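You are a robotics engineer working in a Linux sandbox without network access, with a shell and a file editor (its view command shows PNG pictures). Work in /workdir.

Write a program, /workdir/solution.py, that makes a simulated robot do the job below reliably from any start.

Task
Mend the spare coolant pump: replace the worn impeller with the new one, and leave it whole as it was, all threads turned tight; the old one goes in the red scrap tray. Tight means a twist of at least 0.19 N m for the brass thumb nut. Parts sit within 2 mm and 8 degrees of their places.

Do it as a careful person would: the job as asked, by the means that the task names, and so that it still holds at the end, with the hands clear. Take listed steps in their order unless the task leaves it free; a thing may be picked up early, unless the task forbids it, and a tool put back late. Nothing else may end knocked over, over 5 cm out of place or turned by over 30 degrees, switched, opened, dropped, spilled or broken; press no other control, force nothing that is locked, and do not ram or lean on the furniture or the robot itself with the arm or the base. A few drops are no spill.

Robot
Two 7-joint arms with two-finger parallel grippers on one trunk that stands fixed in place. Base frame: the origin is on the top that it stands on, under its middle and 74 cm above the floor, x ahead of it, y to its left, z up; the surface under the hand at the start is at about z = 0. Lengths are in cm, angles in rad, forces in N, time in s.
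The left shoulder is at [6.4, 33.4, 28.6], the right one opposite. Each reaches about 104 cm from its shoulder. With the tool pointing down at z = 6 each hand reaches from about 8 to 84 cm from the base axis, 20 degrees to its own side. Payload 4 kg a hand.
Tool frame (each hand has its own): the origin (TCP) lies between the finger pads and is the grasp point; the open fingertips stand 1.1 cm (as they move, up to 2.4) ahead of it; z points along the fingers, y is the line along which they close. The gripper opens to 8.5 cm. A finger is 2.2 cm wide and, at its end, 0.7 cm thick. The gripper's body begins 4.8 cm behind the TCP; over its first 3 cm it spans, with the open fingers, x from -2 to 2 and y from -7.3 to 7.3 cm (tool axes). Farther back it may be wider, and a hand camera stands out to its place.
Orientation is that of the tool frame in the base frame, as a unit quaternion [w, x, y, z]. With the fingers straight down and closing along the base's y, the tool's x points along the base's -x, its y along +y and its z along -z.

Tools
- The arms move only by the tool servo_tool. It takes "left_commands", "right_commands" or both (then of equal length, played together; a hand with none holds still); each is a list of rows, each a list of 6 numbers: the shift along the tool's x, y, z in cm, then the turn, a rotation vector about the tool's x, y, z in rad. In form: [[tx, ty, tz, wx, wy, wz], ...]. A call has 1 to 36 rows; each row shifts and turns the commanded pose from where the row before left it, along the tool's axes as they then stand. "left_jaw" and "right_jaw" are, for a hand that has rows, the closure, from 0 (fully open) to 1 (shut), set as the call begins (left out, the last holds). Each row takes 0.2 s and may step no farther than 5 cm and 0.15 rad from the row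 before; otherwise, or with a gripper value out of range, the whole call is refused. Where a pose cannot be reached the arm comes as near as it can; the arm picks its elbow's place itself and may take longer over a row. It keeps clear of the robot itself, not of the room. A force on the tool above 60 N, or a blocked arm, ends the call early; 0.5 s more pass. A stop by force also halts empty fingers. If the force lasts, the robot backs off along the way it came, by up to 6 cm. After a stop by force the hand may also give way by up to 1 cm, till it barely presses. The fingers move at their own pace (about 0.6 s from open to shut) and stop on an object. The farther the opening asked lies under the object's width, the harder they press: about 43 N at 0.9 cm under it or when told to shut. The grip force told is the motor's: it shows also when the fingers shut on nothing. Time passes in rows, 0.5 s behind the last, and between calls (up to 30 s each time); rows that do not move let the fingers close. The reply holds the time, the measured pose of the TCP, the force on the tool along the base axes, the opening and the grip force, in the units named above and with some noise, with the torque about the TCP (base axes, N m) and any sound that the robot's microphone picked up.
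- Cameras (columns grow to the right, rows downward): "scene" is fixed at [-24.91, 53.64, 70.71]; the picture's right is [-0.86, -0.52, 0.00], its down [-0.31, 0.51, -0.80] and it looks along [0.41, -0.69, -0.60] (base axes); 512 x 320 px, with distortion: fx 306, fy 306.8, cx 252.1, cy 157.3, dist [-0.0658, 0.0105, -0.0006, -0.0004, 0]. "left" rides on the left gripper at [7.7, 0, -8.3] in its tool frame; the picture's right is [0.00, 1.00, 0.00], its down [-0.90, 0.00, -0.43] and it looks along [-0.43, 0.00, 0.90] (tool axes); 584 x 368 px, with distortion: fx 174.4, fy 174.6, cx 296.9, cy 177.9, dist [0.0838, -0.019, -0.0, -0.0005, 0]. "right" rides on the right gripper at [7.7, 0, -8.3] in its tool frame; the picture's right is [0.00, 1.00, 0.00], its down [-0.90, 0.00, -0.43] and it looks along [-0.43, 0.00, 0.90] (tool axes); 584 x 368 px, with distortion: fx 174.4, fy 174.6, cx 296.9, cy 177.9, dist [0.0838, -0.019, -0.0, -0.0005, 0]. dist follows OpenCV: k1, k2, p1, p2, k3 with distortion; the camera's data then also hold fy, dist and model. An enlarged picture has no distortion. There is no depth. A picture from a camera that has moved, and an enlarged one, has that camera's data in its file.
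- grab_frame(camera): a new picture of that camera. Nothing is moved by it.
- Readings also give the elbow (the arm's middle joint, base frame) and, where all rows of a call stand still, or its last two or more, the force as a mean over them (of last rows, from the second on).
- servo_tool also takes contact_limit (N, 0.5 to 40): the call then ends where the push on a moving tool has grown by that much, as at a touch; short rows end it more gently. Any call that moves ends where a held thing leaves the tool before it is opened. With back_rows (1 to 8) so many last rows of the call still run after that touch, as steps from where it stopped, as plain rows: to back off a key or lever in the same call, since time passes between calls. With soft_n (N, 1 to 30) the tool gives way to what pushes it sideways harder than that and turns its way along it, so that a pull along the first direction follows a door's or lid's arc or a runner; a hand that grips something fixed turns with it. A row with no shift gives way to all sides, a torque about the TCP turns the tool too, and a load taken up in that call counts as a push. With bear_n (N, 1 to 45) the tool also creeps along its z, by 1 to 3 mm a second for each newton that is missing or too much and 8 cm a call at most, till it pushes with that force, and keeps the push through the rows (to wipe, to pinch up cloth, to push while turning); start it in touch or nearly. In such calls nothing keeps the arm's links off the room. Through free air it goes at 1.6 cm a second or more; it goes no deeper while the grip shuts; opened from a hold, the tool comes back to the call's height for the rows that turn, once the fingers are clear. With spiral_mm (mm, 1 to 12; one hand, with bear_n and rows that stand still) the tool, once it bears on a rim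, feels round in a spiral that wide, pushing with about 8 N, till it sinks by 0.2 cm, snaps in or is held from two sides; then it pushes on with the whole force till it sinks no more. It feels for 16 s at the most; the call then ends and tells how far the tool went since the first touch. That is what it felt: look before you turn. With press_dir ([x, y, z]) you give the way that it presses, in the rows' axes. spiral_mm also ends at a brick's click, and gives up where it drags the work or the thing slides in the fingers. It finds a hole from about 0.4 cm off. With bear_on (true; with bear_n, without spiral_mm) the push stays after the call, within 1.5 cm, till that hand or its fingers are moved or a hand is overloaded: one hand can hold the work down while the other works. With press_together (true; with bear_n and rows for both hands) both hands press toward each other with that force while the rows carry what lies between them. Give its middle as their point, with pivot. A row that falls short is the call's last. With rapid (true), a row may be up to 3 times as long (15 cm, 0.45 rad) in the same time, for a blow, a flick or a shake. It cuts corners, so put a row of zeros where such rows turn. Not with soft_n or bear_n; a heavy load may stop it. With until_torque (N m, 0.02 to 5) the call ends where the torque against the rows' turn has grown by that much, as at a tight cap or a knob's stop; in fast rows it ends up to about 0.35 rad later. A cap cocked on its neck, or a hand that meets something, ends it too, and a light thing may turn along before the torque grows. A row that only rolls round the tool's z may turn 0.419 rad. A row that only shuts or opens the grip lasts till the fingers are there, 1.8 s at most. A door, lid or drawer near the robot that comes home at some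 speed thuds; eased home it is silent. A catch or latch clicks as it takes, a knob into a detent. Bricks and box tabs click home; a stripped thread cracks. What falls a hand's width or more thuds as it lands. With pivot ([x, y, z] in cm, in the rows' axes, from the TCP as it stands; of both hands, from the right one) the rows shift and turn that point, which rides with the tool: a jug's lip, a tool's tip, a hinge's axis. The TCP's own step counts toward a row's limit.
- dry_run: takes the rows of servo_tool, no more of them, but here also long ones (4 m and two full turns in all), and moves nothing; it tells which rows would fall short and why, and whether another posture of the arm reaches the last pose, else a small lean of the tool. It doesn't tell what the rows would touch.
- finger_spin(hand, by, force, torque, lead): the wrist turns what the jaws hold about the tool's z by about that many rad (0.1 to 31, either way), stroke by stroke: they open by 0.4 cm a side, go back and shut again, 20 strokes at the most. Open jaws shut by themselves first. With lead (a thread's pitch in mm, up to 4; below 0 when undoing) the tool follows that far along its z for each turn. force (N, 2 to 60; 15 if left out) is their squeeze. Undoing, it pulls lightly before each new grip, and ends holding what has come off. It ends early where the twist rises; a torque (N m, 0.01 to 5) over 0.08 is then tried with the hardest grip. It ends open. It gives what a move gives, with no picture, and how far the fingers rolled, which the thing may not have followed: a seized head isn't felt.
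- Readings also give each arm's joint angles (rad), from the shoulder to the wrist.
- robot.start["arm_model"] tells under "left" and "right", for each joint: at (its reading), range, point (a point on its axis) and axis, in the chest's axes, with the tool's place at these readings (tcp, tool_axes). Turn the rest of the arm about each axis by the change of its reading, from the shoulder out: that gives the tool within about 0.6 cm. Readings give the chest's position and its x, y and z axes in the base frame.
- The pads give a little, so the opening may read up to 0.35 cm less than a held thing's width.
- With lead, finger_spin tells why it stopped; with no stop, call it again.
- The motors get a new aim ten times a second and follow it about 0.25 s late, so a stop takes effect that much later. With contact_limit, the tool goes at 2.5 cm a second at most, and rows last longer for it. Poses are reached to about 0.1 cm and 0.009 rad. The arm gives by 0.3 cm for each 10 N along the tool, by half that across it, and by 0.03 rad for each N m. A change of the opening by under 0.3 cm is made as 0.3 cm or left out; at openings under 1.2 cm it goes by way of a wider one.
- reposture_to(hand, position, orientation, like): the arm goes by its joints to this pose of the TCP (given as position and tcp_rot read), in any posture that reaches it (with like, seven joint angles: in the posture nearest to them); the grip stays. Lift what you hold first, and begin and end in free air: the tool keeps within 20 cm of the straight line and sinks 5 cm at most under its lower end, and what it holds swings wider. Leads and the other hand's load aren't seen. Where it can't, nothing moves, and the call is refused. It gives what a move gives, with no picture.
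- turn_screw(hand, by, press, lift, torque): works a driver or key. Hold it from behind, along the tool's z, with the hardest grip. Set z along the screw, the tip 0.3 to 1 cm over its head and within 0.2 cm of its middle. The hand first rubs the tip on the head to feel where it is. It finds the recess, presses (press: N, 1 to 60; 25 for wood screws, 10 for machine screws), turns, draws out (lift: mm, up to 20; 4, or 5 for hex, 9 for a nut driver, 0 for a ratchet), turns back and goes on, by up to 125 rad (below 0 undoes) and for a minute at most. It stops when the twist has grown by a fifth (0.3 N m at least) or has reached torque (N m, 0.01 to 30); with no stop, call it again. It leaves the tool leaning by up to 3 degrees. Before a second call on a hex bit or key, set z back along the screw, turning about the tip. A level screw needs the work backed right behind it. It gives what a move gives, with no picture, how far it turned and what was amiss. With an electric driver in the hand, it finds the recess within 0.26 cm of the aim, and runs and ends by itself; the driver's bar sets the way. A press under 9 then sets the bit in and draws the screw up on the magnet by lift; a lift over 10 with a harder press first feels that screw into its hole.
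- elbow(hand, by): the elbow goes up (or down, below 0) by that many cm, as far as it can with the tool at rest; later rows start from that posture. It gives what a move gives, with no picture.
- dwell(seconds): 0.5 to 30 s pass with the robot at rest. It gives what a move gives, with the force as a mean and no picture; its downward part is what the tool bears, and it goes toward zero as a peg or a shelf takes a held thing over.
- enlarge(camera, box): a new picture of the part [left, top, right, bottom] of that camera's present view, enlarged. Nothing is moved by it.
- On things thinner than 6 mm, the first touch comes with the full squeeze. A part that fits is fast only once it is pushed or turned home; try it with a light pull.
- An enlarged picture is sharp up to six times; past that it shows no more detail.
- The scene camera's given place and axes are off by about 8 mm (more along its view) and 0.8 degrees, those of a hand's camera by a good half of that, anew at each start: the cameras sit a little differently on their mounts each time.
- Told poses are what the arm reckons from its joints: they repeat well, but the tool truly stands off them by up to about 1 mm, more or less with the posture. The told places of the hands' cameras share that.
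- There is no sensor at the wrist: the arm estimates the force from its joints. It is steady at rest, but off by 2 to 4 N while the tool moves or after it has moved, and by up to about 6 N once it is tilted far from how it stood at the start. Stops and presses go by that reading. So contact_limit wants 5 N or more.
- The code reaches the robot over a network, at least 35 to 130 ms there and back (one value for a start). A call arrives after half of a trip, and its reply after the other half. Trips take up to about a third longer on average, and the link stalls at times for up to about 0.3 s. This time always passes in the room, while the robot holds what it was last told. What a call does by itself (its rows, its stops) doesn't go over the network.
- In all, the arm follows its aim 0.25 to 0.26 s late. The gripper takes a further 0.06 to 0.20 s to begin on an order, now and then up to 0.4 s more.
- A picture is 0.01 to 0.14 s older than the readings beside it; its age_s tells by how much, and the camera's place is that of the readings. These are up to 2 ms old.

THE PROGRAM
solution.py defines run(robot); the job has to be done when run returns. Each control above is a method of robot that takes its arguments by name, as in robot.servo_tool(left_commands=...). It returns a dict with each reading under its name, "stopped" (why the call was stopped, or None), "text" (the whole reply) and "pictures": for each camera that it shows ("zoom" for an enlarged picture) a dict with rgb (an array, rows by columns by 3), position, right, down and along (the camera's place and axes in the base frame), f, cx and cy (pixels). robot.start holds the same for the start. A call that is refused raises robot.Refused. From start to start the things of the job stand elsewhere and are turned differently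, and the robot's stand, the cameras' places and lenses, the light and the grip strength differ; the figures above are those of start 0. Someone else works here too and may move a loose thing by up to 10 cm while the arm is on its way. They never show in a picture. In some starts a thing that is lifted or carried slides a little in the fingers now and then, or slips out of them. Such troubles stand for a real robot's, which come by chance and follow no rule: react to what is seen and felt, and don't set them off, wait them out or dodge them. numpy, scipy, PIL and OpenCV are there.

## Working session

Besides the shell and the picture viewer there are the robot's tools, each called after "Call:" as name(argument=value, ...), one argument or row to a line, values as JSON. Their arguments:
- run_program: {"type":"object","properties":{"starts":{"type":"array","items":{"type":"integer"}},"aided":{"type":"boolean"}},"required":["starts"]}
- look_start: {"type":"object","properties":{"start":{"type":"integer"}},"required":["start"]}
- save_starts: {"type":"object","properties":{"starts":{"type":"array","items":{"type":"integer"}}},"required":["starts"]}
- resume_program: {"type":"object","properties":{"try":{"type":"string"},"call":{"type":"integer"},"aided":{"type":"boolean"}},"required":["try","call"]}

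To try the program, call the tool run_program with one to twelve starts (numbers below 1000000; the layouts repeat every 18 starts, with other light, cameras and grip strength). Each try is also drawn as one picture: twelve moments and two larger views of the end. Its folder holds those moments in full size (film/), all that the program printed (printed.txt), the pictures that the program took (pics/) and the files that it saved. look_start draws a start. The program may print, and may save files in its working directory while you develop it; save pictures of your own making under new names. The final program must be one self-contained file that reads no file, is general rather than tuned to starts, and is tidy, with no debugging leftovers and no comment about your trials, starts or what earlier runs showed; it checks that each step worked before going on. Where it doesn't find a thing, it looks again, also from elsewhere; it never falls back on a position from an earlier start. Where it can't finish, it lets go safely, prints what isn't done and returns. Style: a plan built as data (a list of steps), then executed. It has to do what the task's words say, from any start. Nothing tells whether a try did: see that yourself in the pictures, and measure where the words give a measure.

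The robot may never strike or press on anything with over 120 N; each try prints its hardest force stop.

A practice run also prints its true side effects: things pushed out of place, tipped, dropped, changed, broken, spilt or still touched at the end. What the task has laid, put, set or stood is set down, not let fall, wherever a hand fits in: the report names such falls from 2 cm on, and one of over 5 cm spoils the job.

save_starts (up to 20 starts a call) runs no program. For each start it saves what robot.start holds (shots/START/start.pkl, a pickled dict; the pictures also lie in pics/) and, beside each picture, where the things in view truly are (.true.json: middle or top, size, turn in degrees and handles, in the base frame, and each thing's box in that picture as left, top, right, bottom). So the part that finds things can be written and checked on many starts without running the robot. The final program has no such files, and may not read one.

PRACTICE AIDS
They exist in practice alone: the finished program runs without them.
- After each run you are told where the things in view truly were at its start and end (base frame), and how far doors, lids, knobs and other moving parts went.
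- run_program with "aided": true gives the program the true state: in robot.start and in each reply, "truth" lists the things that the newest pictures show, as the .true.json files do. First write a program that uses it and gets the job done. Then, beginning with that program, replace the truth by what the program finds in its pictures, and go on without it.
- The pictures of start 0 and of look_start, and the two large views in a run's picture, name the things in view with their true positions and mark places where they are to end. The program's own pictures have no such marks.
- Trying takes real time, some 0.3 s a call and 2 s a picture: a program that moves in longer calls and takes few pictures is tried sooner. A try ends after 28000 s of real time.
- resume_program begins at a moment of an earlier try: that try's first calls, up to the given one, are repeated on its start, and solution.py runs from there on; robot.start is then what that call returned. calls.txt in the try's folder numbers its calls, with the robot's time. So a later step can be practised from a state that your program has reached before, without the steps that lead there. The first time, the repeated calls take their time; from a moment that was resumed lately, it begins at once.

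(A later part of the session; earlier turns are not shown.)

```bash
cd /workdir && cp -r src dev/src_v3 && wc -l src/*.py && ls runs | tail -5 && ls runs/036* | head -30
```

```text
   99 src/a_head.py
  188 src/b_parts.py
  211 src/c_vision.py
  180 src/d_arm.py
  101 src/e_bench.py
  339 src/f_place.py
  416 src/g_job.py
   44 src/h_plan.py
 1578 total
036_start40
036_start44
036_start47
036_start49
036_start66
runs/036_start21:
calls.txt
film
film.png
log.txt
pics
pics.pkl
printed.txt
solution.py
state0.bin
state1.bin
state10.bin
state11.bin
state12.bin
state2.bin
state3.bin
state4.bin
state5.bin
state6.bin
state7.bin
state8.bin
state9.bin
state99.bin

runs/036_start24:
calls.txt
film
film.png
log.txt
pics
```

```bash
cd /workdir && cat src/a_head.py src/b_parts.py src/c_vision.py
```

```text
"""Replace the impeller of the spare coolant pump.

One arm does the work while the other stands clear. Its hand camera is calibrated on the pump,
and every part is located by fitting a model of its edges to enlarged pictures: before it is
gripped, in the fingers, and after it is let go. Lengths are in cm, angles in rad, forces in N.
"""
import re
from contextlib import suppress
from dataclasses import dataclass
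from itertools import product
from typing import Callable

import cv2
import numpy as np
from scipy.optimize import least_squares
from scipy.spatial.transform import Rotation

UP = np.array([0.0, 0.0, 1.0])
DEG = np.pi / 180


class Trouble(Exception):
    """A step did not work."""


class OutOfReach(Trouble):
    """The arm has no clear way to a place."""


# ---------------------------------------------------------------------------------- geometry

def turn(vector):
    return Rotation.from_rotvec(vector).as_matrix()


def turn_vector(matrix):
    return Rotation.from_matrix(matrix).as_rotvec()


def wrap(angle, period=2 * np.pi):
    return (angle + period / 2) % period - period / 2


def bearing(vector):
    return np.arctan2(vector[1], vector[0])


def heading(angle):
    return np.stack([np.cos(angle), np.sin(angle), np.zeros_like(angle)], -1)


def length(vectors):
    return np.linalg.norm(vectors, axis=-1)


class Pose:
    """A place p and axes R in the base frame."""

    def __init__(self, p, R=np.eye(3)):
        self.p, self.R = np.array(p, float), np.array(R, float)

    def __call__(self, points):
        return np.asarray(points, float) @ self.R.T + self.p

    def __mul__(self, other):
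        return Pose(self(other.p), self.R @ other.R)

    def inverse(self):
        return Pose(-self.R.T @ self.p, self.R.T)

    def shifted(self, shift):
        return Pose(self.p + shift, self.R)

    def at_height(self, z):
        return Pose([self.p[0], self.p[1], z], self.R)

    def swung(self, angle, about=None):
        """This pose turned about the vertical through a point, by default its own place."""
        about = self.p if about is None else about
        spin = turn(angle * UP)
        return Pose(about + spin @ (self.p - about), spin @ self.R)

    @property
    def yaw(self):
        return bearing(self.R[:, 0])

    @property
    def tilt(self):
        return np.arccos(np.clip(self.R[2, 2], -1, 1))


def upright(p, yaw=0.0):
    return Pose(p, turn(yaw * UP))


def tool_axes(yaw, lean=0.0):
    """Fingers down, camera toward yaw; lean moves the wrist toward the camera's side."""
    return turn(yaw * UP) @ turn([0, lean, 0]) @ np.diag([1.0, -1.0, -1.0])


# ------------------------------------------------------------------------------------- parts
# An edge model lists points and tangents, in the part's frame, of the edges seen from an eye.
# A part's origin is the middle of its underside; the pump's x axis runs through its studs.

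STUD_OFFSET, STUD_TOP, PIN_TOP = 5.8, 13.4, 12.8
IMPELLER_SEAT, COVER_SEAT, NUT_SEAT, CAP_SEAT = 9.3, 10.9, 11.72, 11.9
PITCH, THREAD_TURNS = 0.1, 6.0
TOPPLED = 60 * DEG
TRAY_HALF, TRAY_FLOOR, TRAY_RIM = np.array([7.5, 6.0, 0.0]), 0.4, 3.0


def ring(radius, z, count, x=0.0, y=0.0, near=None, far=None):
    """A level circle, or its arc that is near to or far from an eye."""
    out = heading((np.arange(count) + 0.5) * 2 * np.pi / count)
    for eye, sign, least in ((near, 1, 0.3), (far, -1, -0.3)):
        if eye is not None:
            out = out[sign * out @ heading(bearing(eye - [x, y, 0])) > least]
    return np.hstack([radius * out + [x, y, z], np.cross(UP, out)])


def square(half, z, count):
    sides = []
    for out in heading(np.arange(4) * np.pi / 2):
        along = np.cross(UP, out)
        sides += [np.r_[half * (out + t * along) + z * UP, along]
                  for t in np.linspace(-0.8, 0.8, count)]
    return np.array(sides)


def flange_outline(z):
    """The rounded rhomb that the cover and the pump's top share."""
    slant = np.arccos((4.2 - 1.3) / STUD_OFFSET)
    out = heading(np.r_[np.linspace(0.1, slant, 5), [slant] * 6, np.linspace(slant, 1.5, 4)])
    blend = np.r_[[0.0] * 5, np.linspace(0.15, 0.85, 6), [1.0] * 4][:, None]
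    quarter = np.hstack([(1 - blend) * [STUD_OFFSET, 0, 0] + (1.3 + 2.9 * blend) * out + z * UP,
                         np.cross(UP, out)])
    return np.vstack([quarter * [a, b, 1, a, b, 1] for a in (-1, 1) for b in (-1, 1)])


def placed(edges, eye, x, z):
    return edges(eye - [x, 0, z]) + [x, 0, z, 0, 0, 0]


def nut_edges(eye):
    return np.vstack([ring(1.17, 1.49, 64, far=eye), ring(1.18, 0.41, 64, near=eye),
                      ring(0.32, 1.46, 20)])


def cap_edges(eye):
    return np.vstack([ring(0.6, 1.4, 24), ring(0.8, 1.2, 36), ring(0.8, 0.0, 60, near=eye)])


def strainer_edges(eye):
    middles = np.vstack([1.3 * heading(np.arange(12) * np.pi / 6),
                         0.6 * heading(np.arange(4) * np.pi / 2)])
    return np.vstack([ring(0.2, 3.6, 8, x, y) for x, y, _ in middles])


def cover_edges(eye):
    holes = [ring(0.32, 0.72, 14, x) for x in (-STUD_OFFSET, STUD_OFFSET)]
    return np.vstack([strainer_edges(eye), flange_outline(0.77)] + holes)


def impeller_edges(eye):
    return np.vstack([ring(1.06, 2.6, 40), square(0.57, 2.6, 5), square(0.465, 2.5, 9),
                      ring(2.8, 0.05, 72, near=eye)])


def closed_pump_edges(eye):
    nuts = [placed(nut_edges, eye, x, NUT_SEAT)[:-20] for x in (-STUD_OFFSET, STUD_OFFSET)]
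    return np.vstack([placed(strainer_edges, eye, 0, COVER_SEAT)] + nuts)


def pump_outline(eye):
    nuts = [ring(1.17, NUT_SEAT + 1.49, 24, x) for x in (-STUD_OFFSET, STUD_OFFSET)]
    return np.vstack([flange_outline(COVER_SEAT + 0.77)] + nuts)


def tray_edges(eye):
    return square(TRAY_HALF, TRAY_RIM, 20)


def turned(rings, walls):
    """The edge model, from any side, of rings (radius, z) and cylinders (radius, z, z)."""
    def edges(eye):
        found = [ring(radius, z, int(16 + 20 * radius)) for radius, z in rings]
        for radius, low, high in walls:
            if length(eye[:2]) > 3 * radius:
                sides = bearing(eye) + np.arccos(radius / length(eye[:2])) * np.array([1, -1])
                found += [np.r_[radius * out + z * UP, UP]
                          for out in heading(sides) for z in np.arange(low + 0.1, high, 0.15)]
        found = np.vstack(found)
        sight = found[:, :3] + np.geomspace(0.003, 0.3, 14)[:, None, None] * (eye - found[:, :3])
        out, z = length(sight[..., :2]) + 0.02, sight[..., 2]
        hidden = [(out < radius) & (z > low + 0.04) & (z < high - 0.04)
                  for radius, low, high in walls]
        return found[~np.any(hidden, (0, 1))]
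    return edges


@dataclass(eq=False)
class Part:
    name: str
    colour: str
    edges: Callable       # as seen from above
    outline: Callable     # as seen from any side
    discs: tuple          # (x, radius, top) of cylinders that cover it
    period: float         # the turn after which it looks the same; 0 if it is round
    neck: float           # its width where it is gripped,
    hold: float           # and the height of the fingertips there
    waist: float          # where it is gripped once it has toppled
    seat: tuple           # its place on the pump
    entry: float          # the height at which it meets the pin or the studs
    pose: Pose = None
    lost: bool = True     # it has to be looked for,
    tumbled: bool = False  # and may lie any way up

    @property
    def radius(self):
        return max(abs(x) + radius for x, radius, _ in self.discs)

    @property
    def breadth(self):
        return max(radius for _, radius, _ in self.discs)

    @property
    def height(self):
        return max(top for *_, top in self.discs)

    @property
    def toppled(self):
        return self.pose.tilt > TOPPLED

    @property
    def width(self):
        return 2 * self.radius if self.toppled else self.neck

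    @property
    def opening(self):
        return self.width + 1.3

    def corners(self, pose, margin):
        x, y = self.radius + margin, self.breadth + margin
        return pose(box((-x, x), (-y, y), (0, self.height)))

    def resting(self, place, axes):
        """Its pose with these axes when it touches the level of a place under its middle."""
        level, slope = axes[2, 2], length(axes[2, :2])
        rise = abs(level) * self.height / 2 + slope * self.breadth
        return Pose(place + rise * UP - axes[:, 2] * self.height / 2, axes)

    def grip(self, yaw, lean=0.0, pose=None):
        """The tool's pose for a grip; a leaning hand grips with the lower corners of its pads."""
        pose, axes = pose or self.pose, tool_axes(yaw, lean)
        up, corner = pose.R[:, 2], pose(self.hold * UP)
        if pose.tilt > TOPPLED:
            depth = self.resting(np.zeros(3), pose.R)(self.waist * UP)[2] - 0.3
            up, corner = UP, pose(self.waist * UP) - min(depth, 0.6 * self.radius, 1.0) * UP
        slope = -axes[:, 0] @ up
        middle = corner + PAD * (1 - abs(slope)) * abs(slope) * up
        return Pose(middle - axes @ [PAD * slope, 0, fingertip(self.width)], axes)


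def pump_parts():
    def nut(name, x):
        outline = turned([(1.17, 1.49), (1.18, 0.41), (0.32, 1.46), (0.9, 0), (0.32, 0.03)],
                         [(1.18, 0.41, 1.49), (0.9, 0, 0.41)])
        return Part(name, "brass", nut_edges, outline, ((0, 1.2, 1.5),), period=0,
                    neck=2.4, hold=0.4, waist=0.9, seat=(x, 0, NUT_SEAT), entry=STUD_TOP)

    def impeller(name, colour):
        outline = turned([(1.06, 2.6), (2.8, 0.05)], [(1.1, 1.7, 2.6), (2.7, 0, 1.3)])
        return Part(name, colour, impeller_edges, outline, ((0, 2.8, 1.5), (0, 1.1, 2.6)),
                    period=np.pi / 2, neck=2.2, hold=1.72, waist=0.1,
                    seat=(0, 0, IMPELLER_SEAT), entry=PIN_TOP)

    rhomb = [(side * x, radius, 0.8) for x, radius in ((5.8, 1.4), (3.5, 2.6)) for side in (-1, 1)]
    cover = Part("cover", "grey", cover_edges, turned([(1.9, 3.6), (1.9, 0.8)], [(1.9, 0.8, 3.6)]),
                 (*rhomb, (0, 4.2, 0.8), (0, 1.9, 3.6)), period=np.pi,
                 neck=3.8, hold=1.3, waist=2.2, seat=(0, 0, COVER_SEAT), entry=STUD_TOP)
    cap = Part("cap", "white", cap_edges,
               turned([(0.6, 1.4), (0.8, 1.2), (0.8, 0), (0.36, 0.03)], [(0.8, 0, 1.25)]),
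               ((0, 0.8, 1.4),), period=0,
               neck=1.6, hold=0.32, waist=0.6, seat=(0, 0, CAP_SEAT), entry=PIN_TOP)
    parts = [nut("near nut", -STUD_OFFSET), nut("far nut", STUD_OFFSET), cover, cap,
             impeller("worn impeller", "brown"), impeller("new impeller", "brass")]
    return {part.name: part for part in parts}

# ------------------------------------------------------------------------------------ vision

class Lens:
    """The geometry of a picture that is taken from the pose camera."""

    def __init__(self, picture, camera):
        self.camera = camera
        self.focal = np.array([picture["f"], picture.get("fy", picture["f"])])
        self.middle = np.array([picture["cx"], picture["cy"]])
        self.bend = np.array(picture.get("dist", [0, 0]))[:2]
        self.size = np.array(np.shape(picture["rgb"])[1::-1])

    def stretch(self, flat):
        r2 = np.minimum((flat ** 2).sum(-1, keepdims=True), 4.5)
        return 1 + self.bend[0] * r2 + self.bend[1] * r2 ** 2

    def project(self, points):
        local = (np.asarray(points, float) - self.camera.p) @ self.camera.R
        flat = local[..., :2] / np.maximum(local[..., 2:], 0.05)
        return flat * self.stretch(flat) * self.focal + self.middle

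    def pixels_per_cm(self, point):
        return self.focal[0] / max((point - self.camera.p) @ self.camera.R[:, 2], 1.0)

    def on_level(self, pixels, z):
        """Where the rays through these pixels meet the height z."""
        bent = flat = (np.asarray(pixels, float) - self.middle) / self.focal
        for _ in range(8):
            flat = bent / self.stretch(flat)
        rays = flat @ self.camera.R[:, :2].T + self.camera.R[:, 2]
        return self.camera.p + rays * (z - self.camera.p[2]) / np.minimum(rays[..., 2:], -0.05)


class View(Lens):
    """A hand camera's picture, without the part of it that the gripper hides."""

    def __init__(self, picture, tool, mount, gap):
        super().__init__(picture, tool * mount)
        self.tool, self.rgb = tool, np.asarray(picture["rgb"])
        self.open = np.ones(self.rgb.shape[:2], np.uint8)
        for corners in finger_boxes(gap):
            self.blank(self.open, tool(corners))
        sharp, soft = (cv2.GaussianBlur(np.float32(self.rgb), (0, 0), s) for s in (0.9, 4.0))
        opponents = np.float32([[0.33, 1, 0.5], [0.33, -1, 0.5], [0.33, 0, -1]])
        self.slopes = [cv2.Sobel(sharp, -1, *d, scale=0.125) / (soft + 20) @ opponents
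                       for d in ((1, 0), (0, 1))]

    @staticmethod
    def sample(image, pixels):
        grid = np.float32(pixels).reshape(-1, pixels.shape[-2], 2)
        values = cv2.remap(image, grid, None, cv2.INTER_LINEAR)
        return values.reshape(pixels.shape[:-1] + image.shape[2:])

    def shows(self, pixels):
        return self.sample(np.float32(self.open), pixels) > 0.99

    def trace(self, edges, pose):
        """A model's edge points in view, with their pixels and their normals in the picture."""
        model = edges(pose.inverse()(self.camera.p))
        pixels = self.project(pose(model[:, :3]))
        along = self.project(pose(model[:, :3] + 0.01 * model[:, 3:])) - pixels
        normals = along[:, ::-1] * [1, -1] / (length(along)[:, None] + 1e-9)
        return model[:, :3], pixels, normals

    def contrast(self, pixels, normals):
        """How strong an edge with these normals is at these pixels."""
        du, dv = (self.sample(slope, pixels) for slope in self.slopes)
        nu, nv = normals[..., :1], normals[..., 1:]
        return np.maximum(length(du * nu + dv * nv) - 0.7 * length(du * nv - dv * nu), 0)

    def edge_maps(self, blur):
        """For each of twelve directions, how surely such an edge passes near each pixel."""
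        du, dv = self.slopes
        near, maps = np.ones((int(blur / 2 + 0.5) * 2 + 1,) * 2, np.uint8), []
        for nu, nv, _ in heading(np.arange(12) * np.pi / 12).astype(np.float32):
            strength = length(du * nu + dv * nv) - 1.5 * length(du * nv - dv * nu)
            strength = np.tanh(np.maximum(strength, 0) / 0.02) * self.open
            maps.append(np.pad(cv2.dilate(strength, near), 1))
        return np.array(maps)

    def scores(self, maps, edges, pose, shifts):
        points, _, normals = self.trace(edges, pose)
        bins = np.round(bearing(normals.T) * 12 / np.pi).astype(int) % 12
        pixels = self.project(pose(points) + shifts[:, None])
        pixels = np.clip(np.round(pixels) + 1, 0, self.size + 1).astype(int)
        return maps[bins, pixels[..., 1], pixels[..., 0]].mean(1)

    def match(self, edges, pose, span):
        """For each edge point in view, the picture's edge within span pixels and its weight."""
        points, pixels, normals = self.trace(edges, pose)
        seen = self.shows(pixels)
        seen[0] |= not seen.any()
        points, pixels, normals = points[seen], pixels[seen], normals[seen]
        offsets = np.arange(-span - 0.5, span + 0.6, 0.5)
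        profile = self.contrast(pixels[:, None] + offsets[:, None] * normals[:, None],
                                normals[:, None])
        before, here, after = profile[:, :-2], profile[:, 1:-1], profile[:, 2:]
        merit = np.tanh(here / 0.03) * (here >= before) * (here > after)
        rows = np.arange(len(points))
        best = rows, (merit * np.exp(-0.5 * (offsets[1:-1] / span) ** 2)).argmax(1)
        bend = np.minimum(before[best] - 2 * here[best] + after[best], -1e-6)
        offset = offsets[1:-1][best[1]] + np.clip((before[best] - after[best]) / (4 * bend), -1, 1)
        weight = np.clip((here[best] - 0.004) / 0.01, 0, 1) * (merit[best] > 0)
        return points, pixels + offset[:, None] * normals, normals, weight, seen.mean()

    def misfit(self, matches, pose):
        points, pixels, normals = matches[:3]
        return ((self.project(pose(points)) - pixels) * normals).sum(1)

    def chroma(self):
        tone = np.log(cv2.GaussianBlur(np.float32(self.rgb), (0, 0), 0.9) + 4)
        return tone[..., :2] - tone[..., 1:]

    def colours(self, wood):
        """Masks of the colours that matter, judged against the bench's wood."""
        red, yellow = np.moveaxis(self.chroma() - wood, -1, 0)
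        masks = {"wood": (np.abs(red) < 0.07) & (yellow > -0.1) & (yellow < 0.13),
                 "brass": (yellow > 0.2) & (red > -0.12) & (red < 0.4),
                 "red": (red > 0.33) & (yellow < 0.2),
                 "green": (red < -0.19) & (yellow > -0.1),
                 "grey": (yellow < -0.1) & (red < 0),
                 "brown": (red > 0.06) & (red < 0.33) & (yellow < 0.05)}
        light = self.rgb[..., 1] > 0.8 * np.median(np.append(self.rgb[masks["wood"], 1], 128))
        masks["white"] = masks["grey"] & light
        return {name: mask & (self.open > 0) for name, mask in masks.items()}

    def blobs(self, mask, z):
        """Middle (at the height z) and area in square cm of each patch of a mask."""
        _, _, stats, middles = cv2.connectedComponentsWithStats(np.uint8(mask))
        places = self.on_level(middles[1:], z)
        return [(place, count / self.pixels_per_cm(place) ** 2)
                for place, count in zip(places, stats[1:, cv2.CC_STAT_AREA])]

    def clear_of(self, solids, margin):
        """A mask of the open pixels that none of the solids hides."""
        mask, rim = self.open.copy(), heading(np.arange(12) * np.pi / 6)
        for ax, ay, bx, by, radius, top in solids:
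            ends = box([0], [0], np.linspace(0, min(top, self.camera.p[2] - 3), 5))
            ends = np.vstack([ends + [ax, ay, 0], ends + [bx, by, 0]])
            self.blank(mask, (ends[:, None] + (radius + margin) * rim).reshape(-1, 3))
        return mask

    def blank(self, mask, points):
        cv2.fillConvexPoly(mask, cv2.convexHull(np.int32(self.project(points))), 0)


def search(views, edges, guesses, reach, step, keep=3):
    """The poses that match the views best among all level shifts of the guesses."""
    maps = [view.edge_maps(view.pixels_per_cm(guesses[0].p) * step) for view in views]
    ticks = np.arange(-reach, reach + step / 2, step)
    shifts, found = box(ticks, ticks, [0]), []
    for guess in guesses:
        scores = sum(view.scores(m, edges, guess, shifts) for view, m in zip(views, maps))
        for _ in range(3):
            best = scores.argmax()
            found.append((scores[best], guess.shifted(shifts[best])))
            scores[length(shifts - shifts[best]) < 2.5 * step] = 0
    return [pose for _, pose in sorted(found, key=lambda f: -f[0])[:keep]]


def refine(views, edges, guess, slack):
    """Fit a pose to the views; slack is how far it may be off, along and about its own axes.

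    Returns the pose and the share of the model's edges that the pictures confirm.
    """
    def posed(x):
        return guess * Pose(x[:3] * slack[:3], turn(x[3:] * slack[3:]))

    x = np.zeros(6)
    for progress in np.linspace(0, 1, 7):
        rows, support = [], 0
        for view in views:
            wide = max(3.0, 0.1 * view.pixels_per_cm(guess.p))
            span = wide ** (1 - progress) * 2.0 ** progress
            *matches, weight, share = view.match(edges, posed(x), span)
            error = view.misfit(matches, posed(x))
            slopes = [(view.misfit(matches, posed(x + 0.01 * e)) - error) / 0.01 for e in np.eye(6)]
            rows.append(np.array([error, weight, 0 * error + 0.35 * span, *slopes]))
            support += (weight * (np.abs(error) < max(1, 0.3 * wide))).mean() * min(1, share / 0.55)
        error, weight, scale, *slopes = np.hstack(rows)
        slopes, change = np.array(slopes), np.zeros(6)
        for _ in range(4):
            pull = slopes * weight / (1 + ((error + change @ slopes) / scale) ** 2)
            change = -np.linalg.solve(pull @ slopes.T + 2 * np.eye(6), pull @ error + 2 * x)
        x = x + change
    return posed(x), support / len(views)


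def locate(views, edges, guesses, reach, slack):
    rough = search(views, edges, guesses, reach, max(0.08, reach / 22))
    return max((refine(views, edges, pose, slack) for pose in rough), key=lambda fit: fit[1])


def any_way_up(views, part, middles):
    """Locate a part in any attitude, with its middle near one of these places."""
    most = 45 if part.name == "cover" else 180
    attitudes = [turn(tilt * heading(side)) for tilt in np.arange(0, most + 1, 15) * DEG
                 for side in np.linspace(0, 2 * np.pi, int(22 * np.sin(tilt)) + 2)[1:]]
    guesses = [Pose(middle - axes[:, 2] * part.height / 2, axes)
               for axes in attitudes for middle in middles]
    reach, slack = 0.5 + 0.4 * part.radius, (1, 1, 1, 0.3, 0.3, 0.05)
    fits = [refine(views, part.outline, pose, slack)
            for pose in search(views, part.outline, guesses, reach, reach / 8, keep=20)]
    sunk = [pose([0 * UP, part.height * UP])[:, 2].min() < -0.15 for pose, _ in fits]
    pose, _ = fits[np.argmax([support - 0.15 * low for (_, support), low in zip(fits, sunk)])]
    if part.period and pose.tilt < TOPPLED:
        guesses = [pose * upright([0, 0, 0], yaw) for yaw in np.arange(0, part.period, 0.04)]
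        pose, _ = locate(views, part.edges, guesses, 0.16, slack)
        return refine(views, part.edges, pose, slack)
    return refine(views, part.outline, pose, slack)
```

```bash
cd /workdir && cat src/d_arm.py src/e_bench.py
```

```text
# -------------------------------------------------------------------------------------- arms

UPPER_ARM, FOREARM, WRIST_TO_TCP = 42.1, 31.4, 31.0
FULL_GAP, PAD = 8.5, 1.1
MOST_ROWS = 36


def box(xs, ys, zs):
    return np.array([[x, y, z] for x in xs for y in ys for z in zs], float)


def fingertip(gap):
    """How far the fingertips stand ahead of the TCP."""
    return 2.38 - 1.2 * (abs(gap) / FULL_GAP) ** 2.5


def finger_boxes(gap):
    """Corners, in the tool's frame, of boxes round what the camera sees of the gripper."""
    tip, half = fingertip(gap), gap / 2
    boxes = [box((-2, 2.2), (-4.5, 4.5), (-6, -4.5))]
    for side in ([1, 1, 1], [1, -1, 1]):
        boxes += [box((-1.15, 1.15), (half - 0.03, half + 1.3), (tip - 3.9, tip)) * side,
                  box((-2, 2), (half - 0.3, half + 3.4), (tip - 5.5, tip - 3.5)) * side,
                  box((-2, 2), (half / 2 - 0.5, 7.4), (-6, tip - 5)) * side]
    return boxes


def hand_spheres(gap):
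    """Middles and radii, in the tool's frame, of spheres that fill the hand and its camera."""
    tip, half = fingertip(gap), gap / 2
    paired = [(x, half + 0.35, tip - h, 0.4) for x in (-0.75, 0, 0.75) for h in (0.4, 1.1)]
    paired += [(0, half + 0.4, 0.1, 1.1), (0, half + 1.5, -2.4, 1.7), (0, 5, -7, 1.6),
               (0, half / 2 + 3.2, -4.6, 1.6), (0, 2, -7.5, 2.5), (5.5, 2.5, -15, 2.2)]
    single = [(-3.8, 0, -9.3, 2.0), (-3.8, 0, -11.2, 2.0), (8, 0, -9.8, 2.0), (5.5, 0, -15, 2.2),
              (0, 0, -WRIST_TO_TCP, 5.2)] + [(0, 0, -h, 3.9) for h in (12, 16, 20, 24, 28)]
    return np.vstack([paired, np.multiply(paired, [1, -1, 1, 1]), single])


def row_between(start, end):
    step = start.inverse() * end
    return [float(v) for v in np.r_[step.p, turn_vector(step.R)]]


def between(start, end, share):
    return Pose(start.p + share * (end.p - start.p),
                start.R @ turn(share * turn_vector(start.R.T @ end.R)))


class Arm:
    def __init__(self, robot, hand):
        self.robot, self.hand = robot, hand
        self.model = robot.start["arm_model"][hand]
        self.chest = Pose(robot.start["chest position"], np.transpose(robot.start["chest axes"]))
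        self.shoulder = self.chest(self.model["point"][0][:2] + self.model["point"][1][2:])
        self.read(robot.start)
        self.aim, self.facing = self.pose, np.inf
        self.picture = robot.start["pictures"][hand]
        axes = np.column_stack([self.picture[k] for k in ("right", "down", "along")])
        self.mount = self.pose.inverse() * Pose(self.picture["position"], axes)

    def read(self, reply):
        w, x, y, z = reply[f"{self.hand}_tcp_rot"]
        self.pose = Pose(reply[f"{self.hand}_position"], Rotation.from_quat([x, y, z, w]).as_matrix())
        self.gap = reply[f"{self.hand}_finger_gap"]
        self.force = np.array(reply[f"{self.hand}_ft_force"])
        self.twist = reply[f"{self.hand}_ft_torque"][2]
        self.joints = np.array(reply[f"{self.hand}_joint angles"])
        return reply

    def rest(self):
        self.read(self.robot.dwell(seconds=0.5))

    def move(self, *poses, step=3.5, twist=0.14, gap=None, wait=0, **options):
        """Go through poses, after wait rows at rest; returns why it was stopped, or None."""
        scatter = length(self.aim.p - self.pose.p) < 0.35
        path = [between(self.pose, self.aim, 0.5 * scatter)] * (wait + 1)
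        for end in poses:
            start = path[-1]
            whole = row_between(start, end)
            count = int(max(length(whole[:3]) / step, length(whole[3:]) / twist)) + 1
            path += [between(start, end, (k + 1) / count) for k in range(count)]
        rows = [row_between(a, b) for a, b in zip(path, path[1:])]
        if gap is not None:
            options[f"{self.hand}_jaw"] = float(np.clip(1 - gap / FULL_GAP, 0, 1))
        for first in range(0, len(rows), MOST_ROWS):
            options[f"{self.hand}_commands"] = rows[first:first + MOST_ROWS]
            stopped = self.read(self.robot.servo_tool(**options))["stopped"]
            if stopped:
                self.aim = self.pose
                return stopped
        self.aim = path[-1]
        return None

    def set_gap(self, gap):
        self.move(gap=gap, wait=1)

    def can_follow(self, poses):
        """How many of these poses the arm gets to before it would fall short."""
        rows = [row_between(a, b) for a, b in zip([self.pose, *poses], poses)]
        text = self.robot.dry_run(**{f"{self.hand}_commands": rows})["text"]
        short = re.search(r"fall short: rows? (\d+)", text)
        return int(short.group(1)) - 1 if short else len(poses)

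    def outward(self, pose):
        return bearing(pose([0, 0, -WRIST_TO_TCP]) - self.shoulder)

    def roll(self, pose):
        """How far the last joint is from the middle of its range."""
        return wrap(pose.yaw - self.outward(pose))

    def sweep(self, corners, step):
        """Poses along a way, turning so that the last joint never has to pass its stop."""
        way = corners[:1]
        for start, end in zip(corners, corners[1:]):
            swing = self.roll(end) - self.roll(start) + wrap(self.outward(end) - self.outward(start))
            count = int(max(length(end.p - start.p) / step, abs(swing) / 0.13)) + 1
            way += [between(start, end.swung(-swing), share).swung(share * swing)
                    for share in np.arange(1, count + 1) / count]
        return way

    def spheres(self, pose, gap):
        """Spheres that fill hand and forearm at a pose, or None if it is out of reach."""
        wrist = pose([0, 0, -WRIST_TO_TCP])
        span = length(wrist - self.shoulder)
        off_the_walls = -22 < wrist[0] < 50 and abs(wrist[1]) < 52
        if not (25.5 < span < 71.5 and off_the_walls and abs(self.roll(pose)) < 2.8):
            return None
        rise = (np.arcsin((wrist[2] - self.shoulder[2]) / span)
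                + np.arccos((UPPER_ARM ** 2 + span ** 2 - FOREARM ** 2) / (2 * UPPER_ARM * span)))
        upper_arm = np.cos(rise) * heading(self.outward(pose)) + np.sin(rise) * UP
        elbow = self.shoulder + UPPER_ARM * upper_arm
        if (wrist - elbow) @ pose.R[:, 2] < FOREARM * np.cos(1.95):
            return None
        hand = hand_spheres(gap)
        forearm = [np.r_[wrist + share * (elbow - wrist), 4.6] for share in (0.2, 0.4, 0.6, 0.8)]
        return np.vstack([np.column_stack([pose(hand[:, :3]), hand[:, 3]]), forearm])

    def pose_at(self, joints):
        pose = self.chest
        for axis, point, change in zip(self.model["axis"], self.model["point"],
                                       joints - np.array(self.model["at"])):
            spin = turn(np.array(axis) * change)
            pose = pose * Pose(point - spin @ point, spin)
        return pose * Pose(self.model["tcp"], np.transpose(self.model["tool_axes"]))

    def facing_for(self, point):
        side = np.sign(self.shoulder[1])
        return side * np.clip(side * bearing(point - self.shoulder), -1.9, 1.0)

    def stand_clear(self, point):
        """Raise the hand, with the shoulder's narrow side to a point and the arm leaning from it."""
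        sign, side = self.model["axis"][0][2], np.sign(self.shoulder[1])
        facing = self.facing = self.facing_for(point)
        goal = np.array([sign * facing, -0.25, sign * (facing - 0.2 * side), 0.65, 0, 1.9,
                         self.joints[6]])
        for share in (1.0, 0.5, 1.0, 0.3, 0.5, 1.0):
            if np.abs(goal - self.joints).max() < 0.25:
                break
            joints = self.joints + share * (goal - self.joints)
            pose = self.pose_at(joints)
            x, y, z, w = Rotation.from_matrix(pose.R).as_quat().tolist()
            with suppress(self.robot.Refused):
                self.read(self.robot.reposture_to(hand=self.hand, position=pose.p.tolist(),
                                                  orientation=[w, x, y, z], like=joints.tolist()))

    def look_wide(self):
        picture = self.robot.grab_frame(camera=self.hand)["pictures"][self.hand]
        return View(picture, self.pose, self.mount, self.gap)

    def look_at(self, points):
        """An enlarged picture, taken at rest, that holds these points."""
        self.rest()
        lens = Lens(self.picture, self.pose * self.mount)
        pixels = lens.project(points)
        half = lens.size / 2 * np.clip((np.ptp(pixels, axis=0) / lens.size).max(), 1 / 6, 0.9)
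        middle = np.clip((pixels.min(0) + pixels.max(0)) / 2, half, lens.size - half)
        frame = [int(round(v)) for v in np.r_[middle - half, middle + half]]
        picture = self.robot.enlarge(camera=self.hand, box=frame)["pictures"]["zoom"]
        return View(picture, self.pose, self.mount, self.gap)

# ------------------------------------------------------------------------------------- bench
# A solid is an upright prism round a level line: its two ends, a radius and the top's height.

def solid(start, end, radius, top):
    return [start[0], start[1], end[0], end[1], radius, top]


def fence(pose, half, radius, top):
    corners = pose(np.multiply([[1, 1, 0], [-1, 1, 0], [-1, -1, 0], [1, -1, 0]], half))
    return [solid(a, b, radius, top) for a, b in zip(corners, np.roll(corners, 1, 0))]


def pump_solids(pump):
    """The bare pump: flange, outlet, shaft pin, studs and base plate."""
    bars = (((STUD_OFFSET, 0, 0), 1.4), ((3.5, 0, 0), 2.6), ((0, 0, 0), 4.5), ((0, 6, 0), 1.1))
    pins = ((-STUD_OFFSET, STUD_TOP), (0, PIN_TOP), (STUD_OFFSET, STUD_TOP))
    return ([solid(pump(end), pump(np.negative(end)), radius, COVER_SEAT) for end, radius in bars]
            + [solid(pump([x, 0, 0]), pump([x, 0, 0]), 0.3, top) for x, top in pins]
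            + fence(pump, [5.2, 5.2, 0], 1.3, 1.4))


def part_solids(part, pose):
    tops = [(pose([x, 0, top]), radius) for x, radius, top in part.discs]
    return [solid(top, top, radius, top[2]) for top, radius in tops]


def robot_solids(arms):
    foot = [solid((-10, 0), (5, 0), 3.2, 10.6), solid((0, 0), (0, 0), 5.5, 8)]
    mast = [solid((1 - 0.24 * z, 0), (1 - 0.24 * z, 0), 2.2, z + 6) for z in range(10, 70, 8)]
    return foot + mast + [solid(arm.shoulder, arm.shoulder, 4.8, 45) for arm in arms]


def level_distances(points, solids):
    solids = np.asarray(solids, float)
    line = solids[:, 2:4] - solids[:, :2]
    offset = points[..., None, :2] - solids[:, :2]
    share = np.clip((offset * line).sum(-1) / ((line ** 2).sum(-1) + 1e-9), 0, 1)
    return length(offset - share[..., None] * line) - solids[:, 4]


def clearance(spheres, solids):
    """The least distance between any of the spheres and any of the solids."""
    if not solids:
        return np.inf
    aside = level_distances(spheres, solids)
    above = spheres[:, 2:3] - np.asarray(solids)[:, 5]
    distance = (np.hypot(np.maximum(aside, 0), np.maximum(above, 0))
                + np.minimum(np.maximum(aside, above), 0))
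    return (distance - spheres[:, 3:]).min()


class BenchMap:
    """Which cells of the bench top were last seen as bare wood."""
    CELL = 0.5

    def __init__(self):
        self.cells = np.stack(np.meshgrid(np.arange(-30, 60, self.CELL), np.arange(-75, 75, self.CELL),
                                          0.0, indexing="ij"), -1)[:, :, 0]
        self.bare = np.zeros(self.cells.shape[:2], bool)
        self.covered = np.zeros_like(self.bare)
        self.top = np.zeros_like(self.bare)
        self.wood = None

    def index(self, points):
        steps = np.round((points[..., :2] - self.cells[0, 0, :2]) / self.CELL).astype(int)
        return tuple(np.moveaxis(np.clip(steps, 0, np.array(self.bare.shape) - 1), -1, 0))

    def depth(self, mask):
        """How far each cell lies inside a mask."""
        return cv2.distanceTransform(np.pad(np.uint8(mask), 1), cv2.DIST_L2, 5)[1:-1, 1:-1] * self.CELL

    def update(self, view, solids, load=None):
        """Take in a wide picture, leaving out what known solids or the hand's load hide."""
        in_sight = cv2.erode(view.open, np.ones((9, 9), np.uint8)) & view.clear_of(solids, 0.7)
        if load is not None:
            view.blank(in_sight, load)
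        pixels = view.project(self.cells)
        steep = length(self.cells - view.camera.p) < 2.2 * view.camera.p[2]
        seen = (view.sample(np.float32(in_sight), pixels) > 0.99) & steep
        known = self.bare if self.bare.any() else length(self.cells - [12, 0, 0]) < 18
        if (seen & known).sum() > 200:
            self.wood = np.median(view.sample(view.chroma(), pixels)[seen & known], axis=0)
        wood = cv2.medianBlur(np.uint8(view.colours(self.wood)["wood"]), 3)
        wood = view.sample(np.float32(wood), pixels) > 0.5
        self.bare = np.where(seen, wood, self.bare)
        self.covered = np.where(seen, ~wood, self.covered)
        count, labels = cv2.connectedComponents(np.uint8(self.depth(self.bare) > 1.6))
        wide = np.isin(labels, [k for k in range(1, count) if (labels == k).sum() > 150])
        wide = self.bare & (self.depth(~wide) < 2.2)
        if wide.any():
            outline = cv2.convexHull(cv2.findNonZero(np.uint8(wide | self.top)))
            self.top = cv2.fillConvexPoly(np.uint8(self.top), outline, 1) > 0

    def strangers(self, known):
        """Solids over large things on the bench that are none of the known ones."""
        inside = self.depth((self.depth(~(self.covered & self.top)) < 1.2) & self.top)
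        cells, inside = self.cells[::4, ::4], inside[::4, ::4]
        found = (inside > 4) & (inside < 8) & (level_distances(cells, known).min(-1) > 6.5)
        return [solid(cell, cell, deep, min(27, 5 * deep))
                for cell, deep in zip(cells[found], inside[found])]
```

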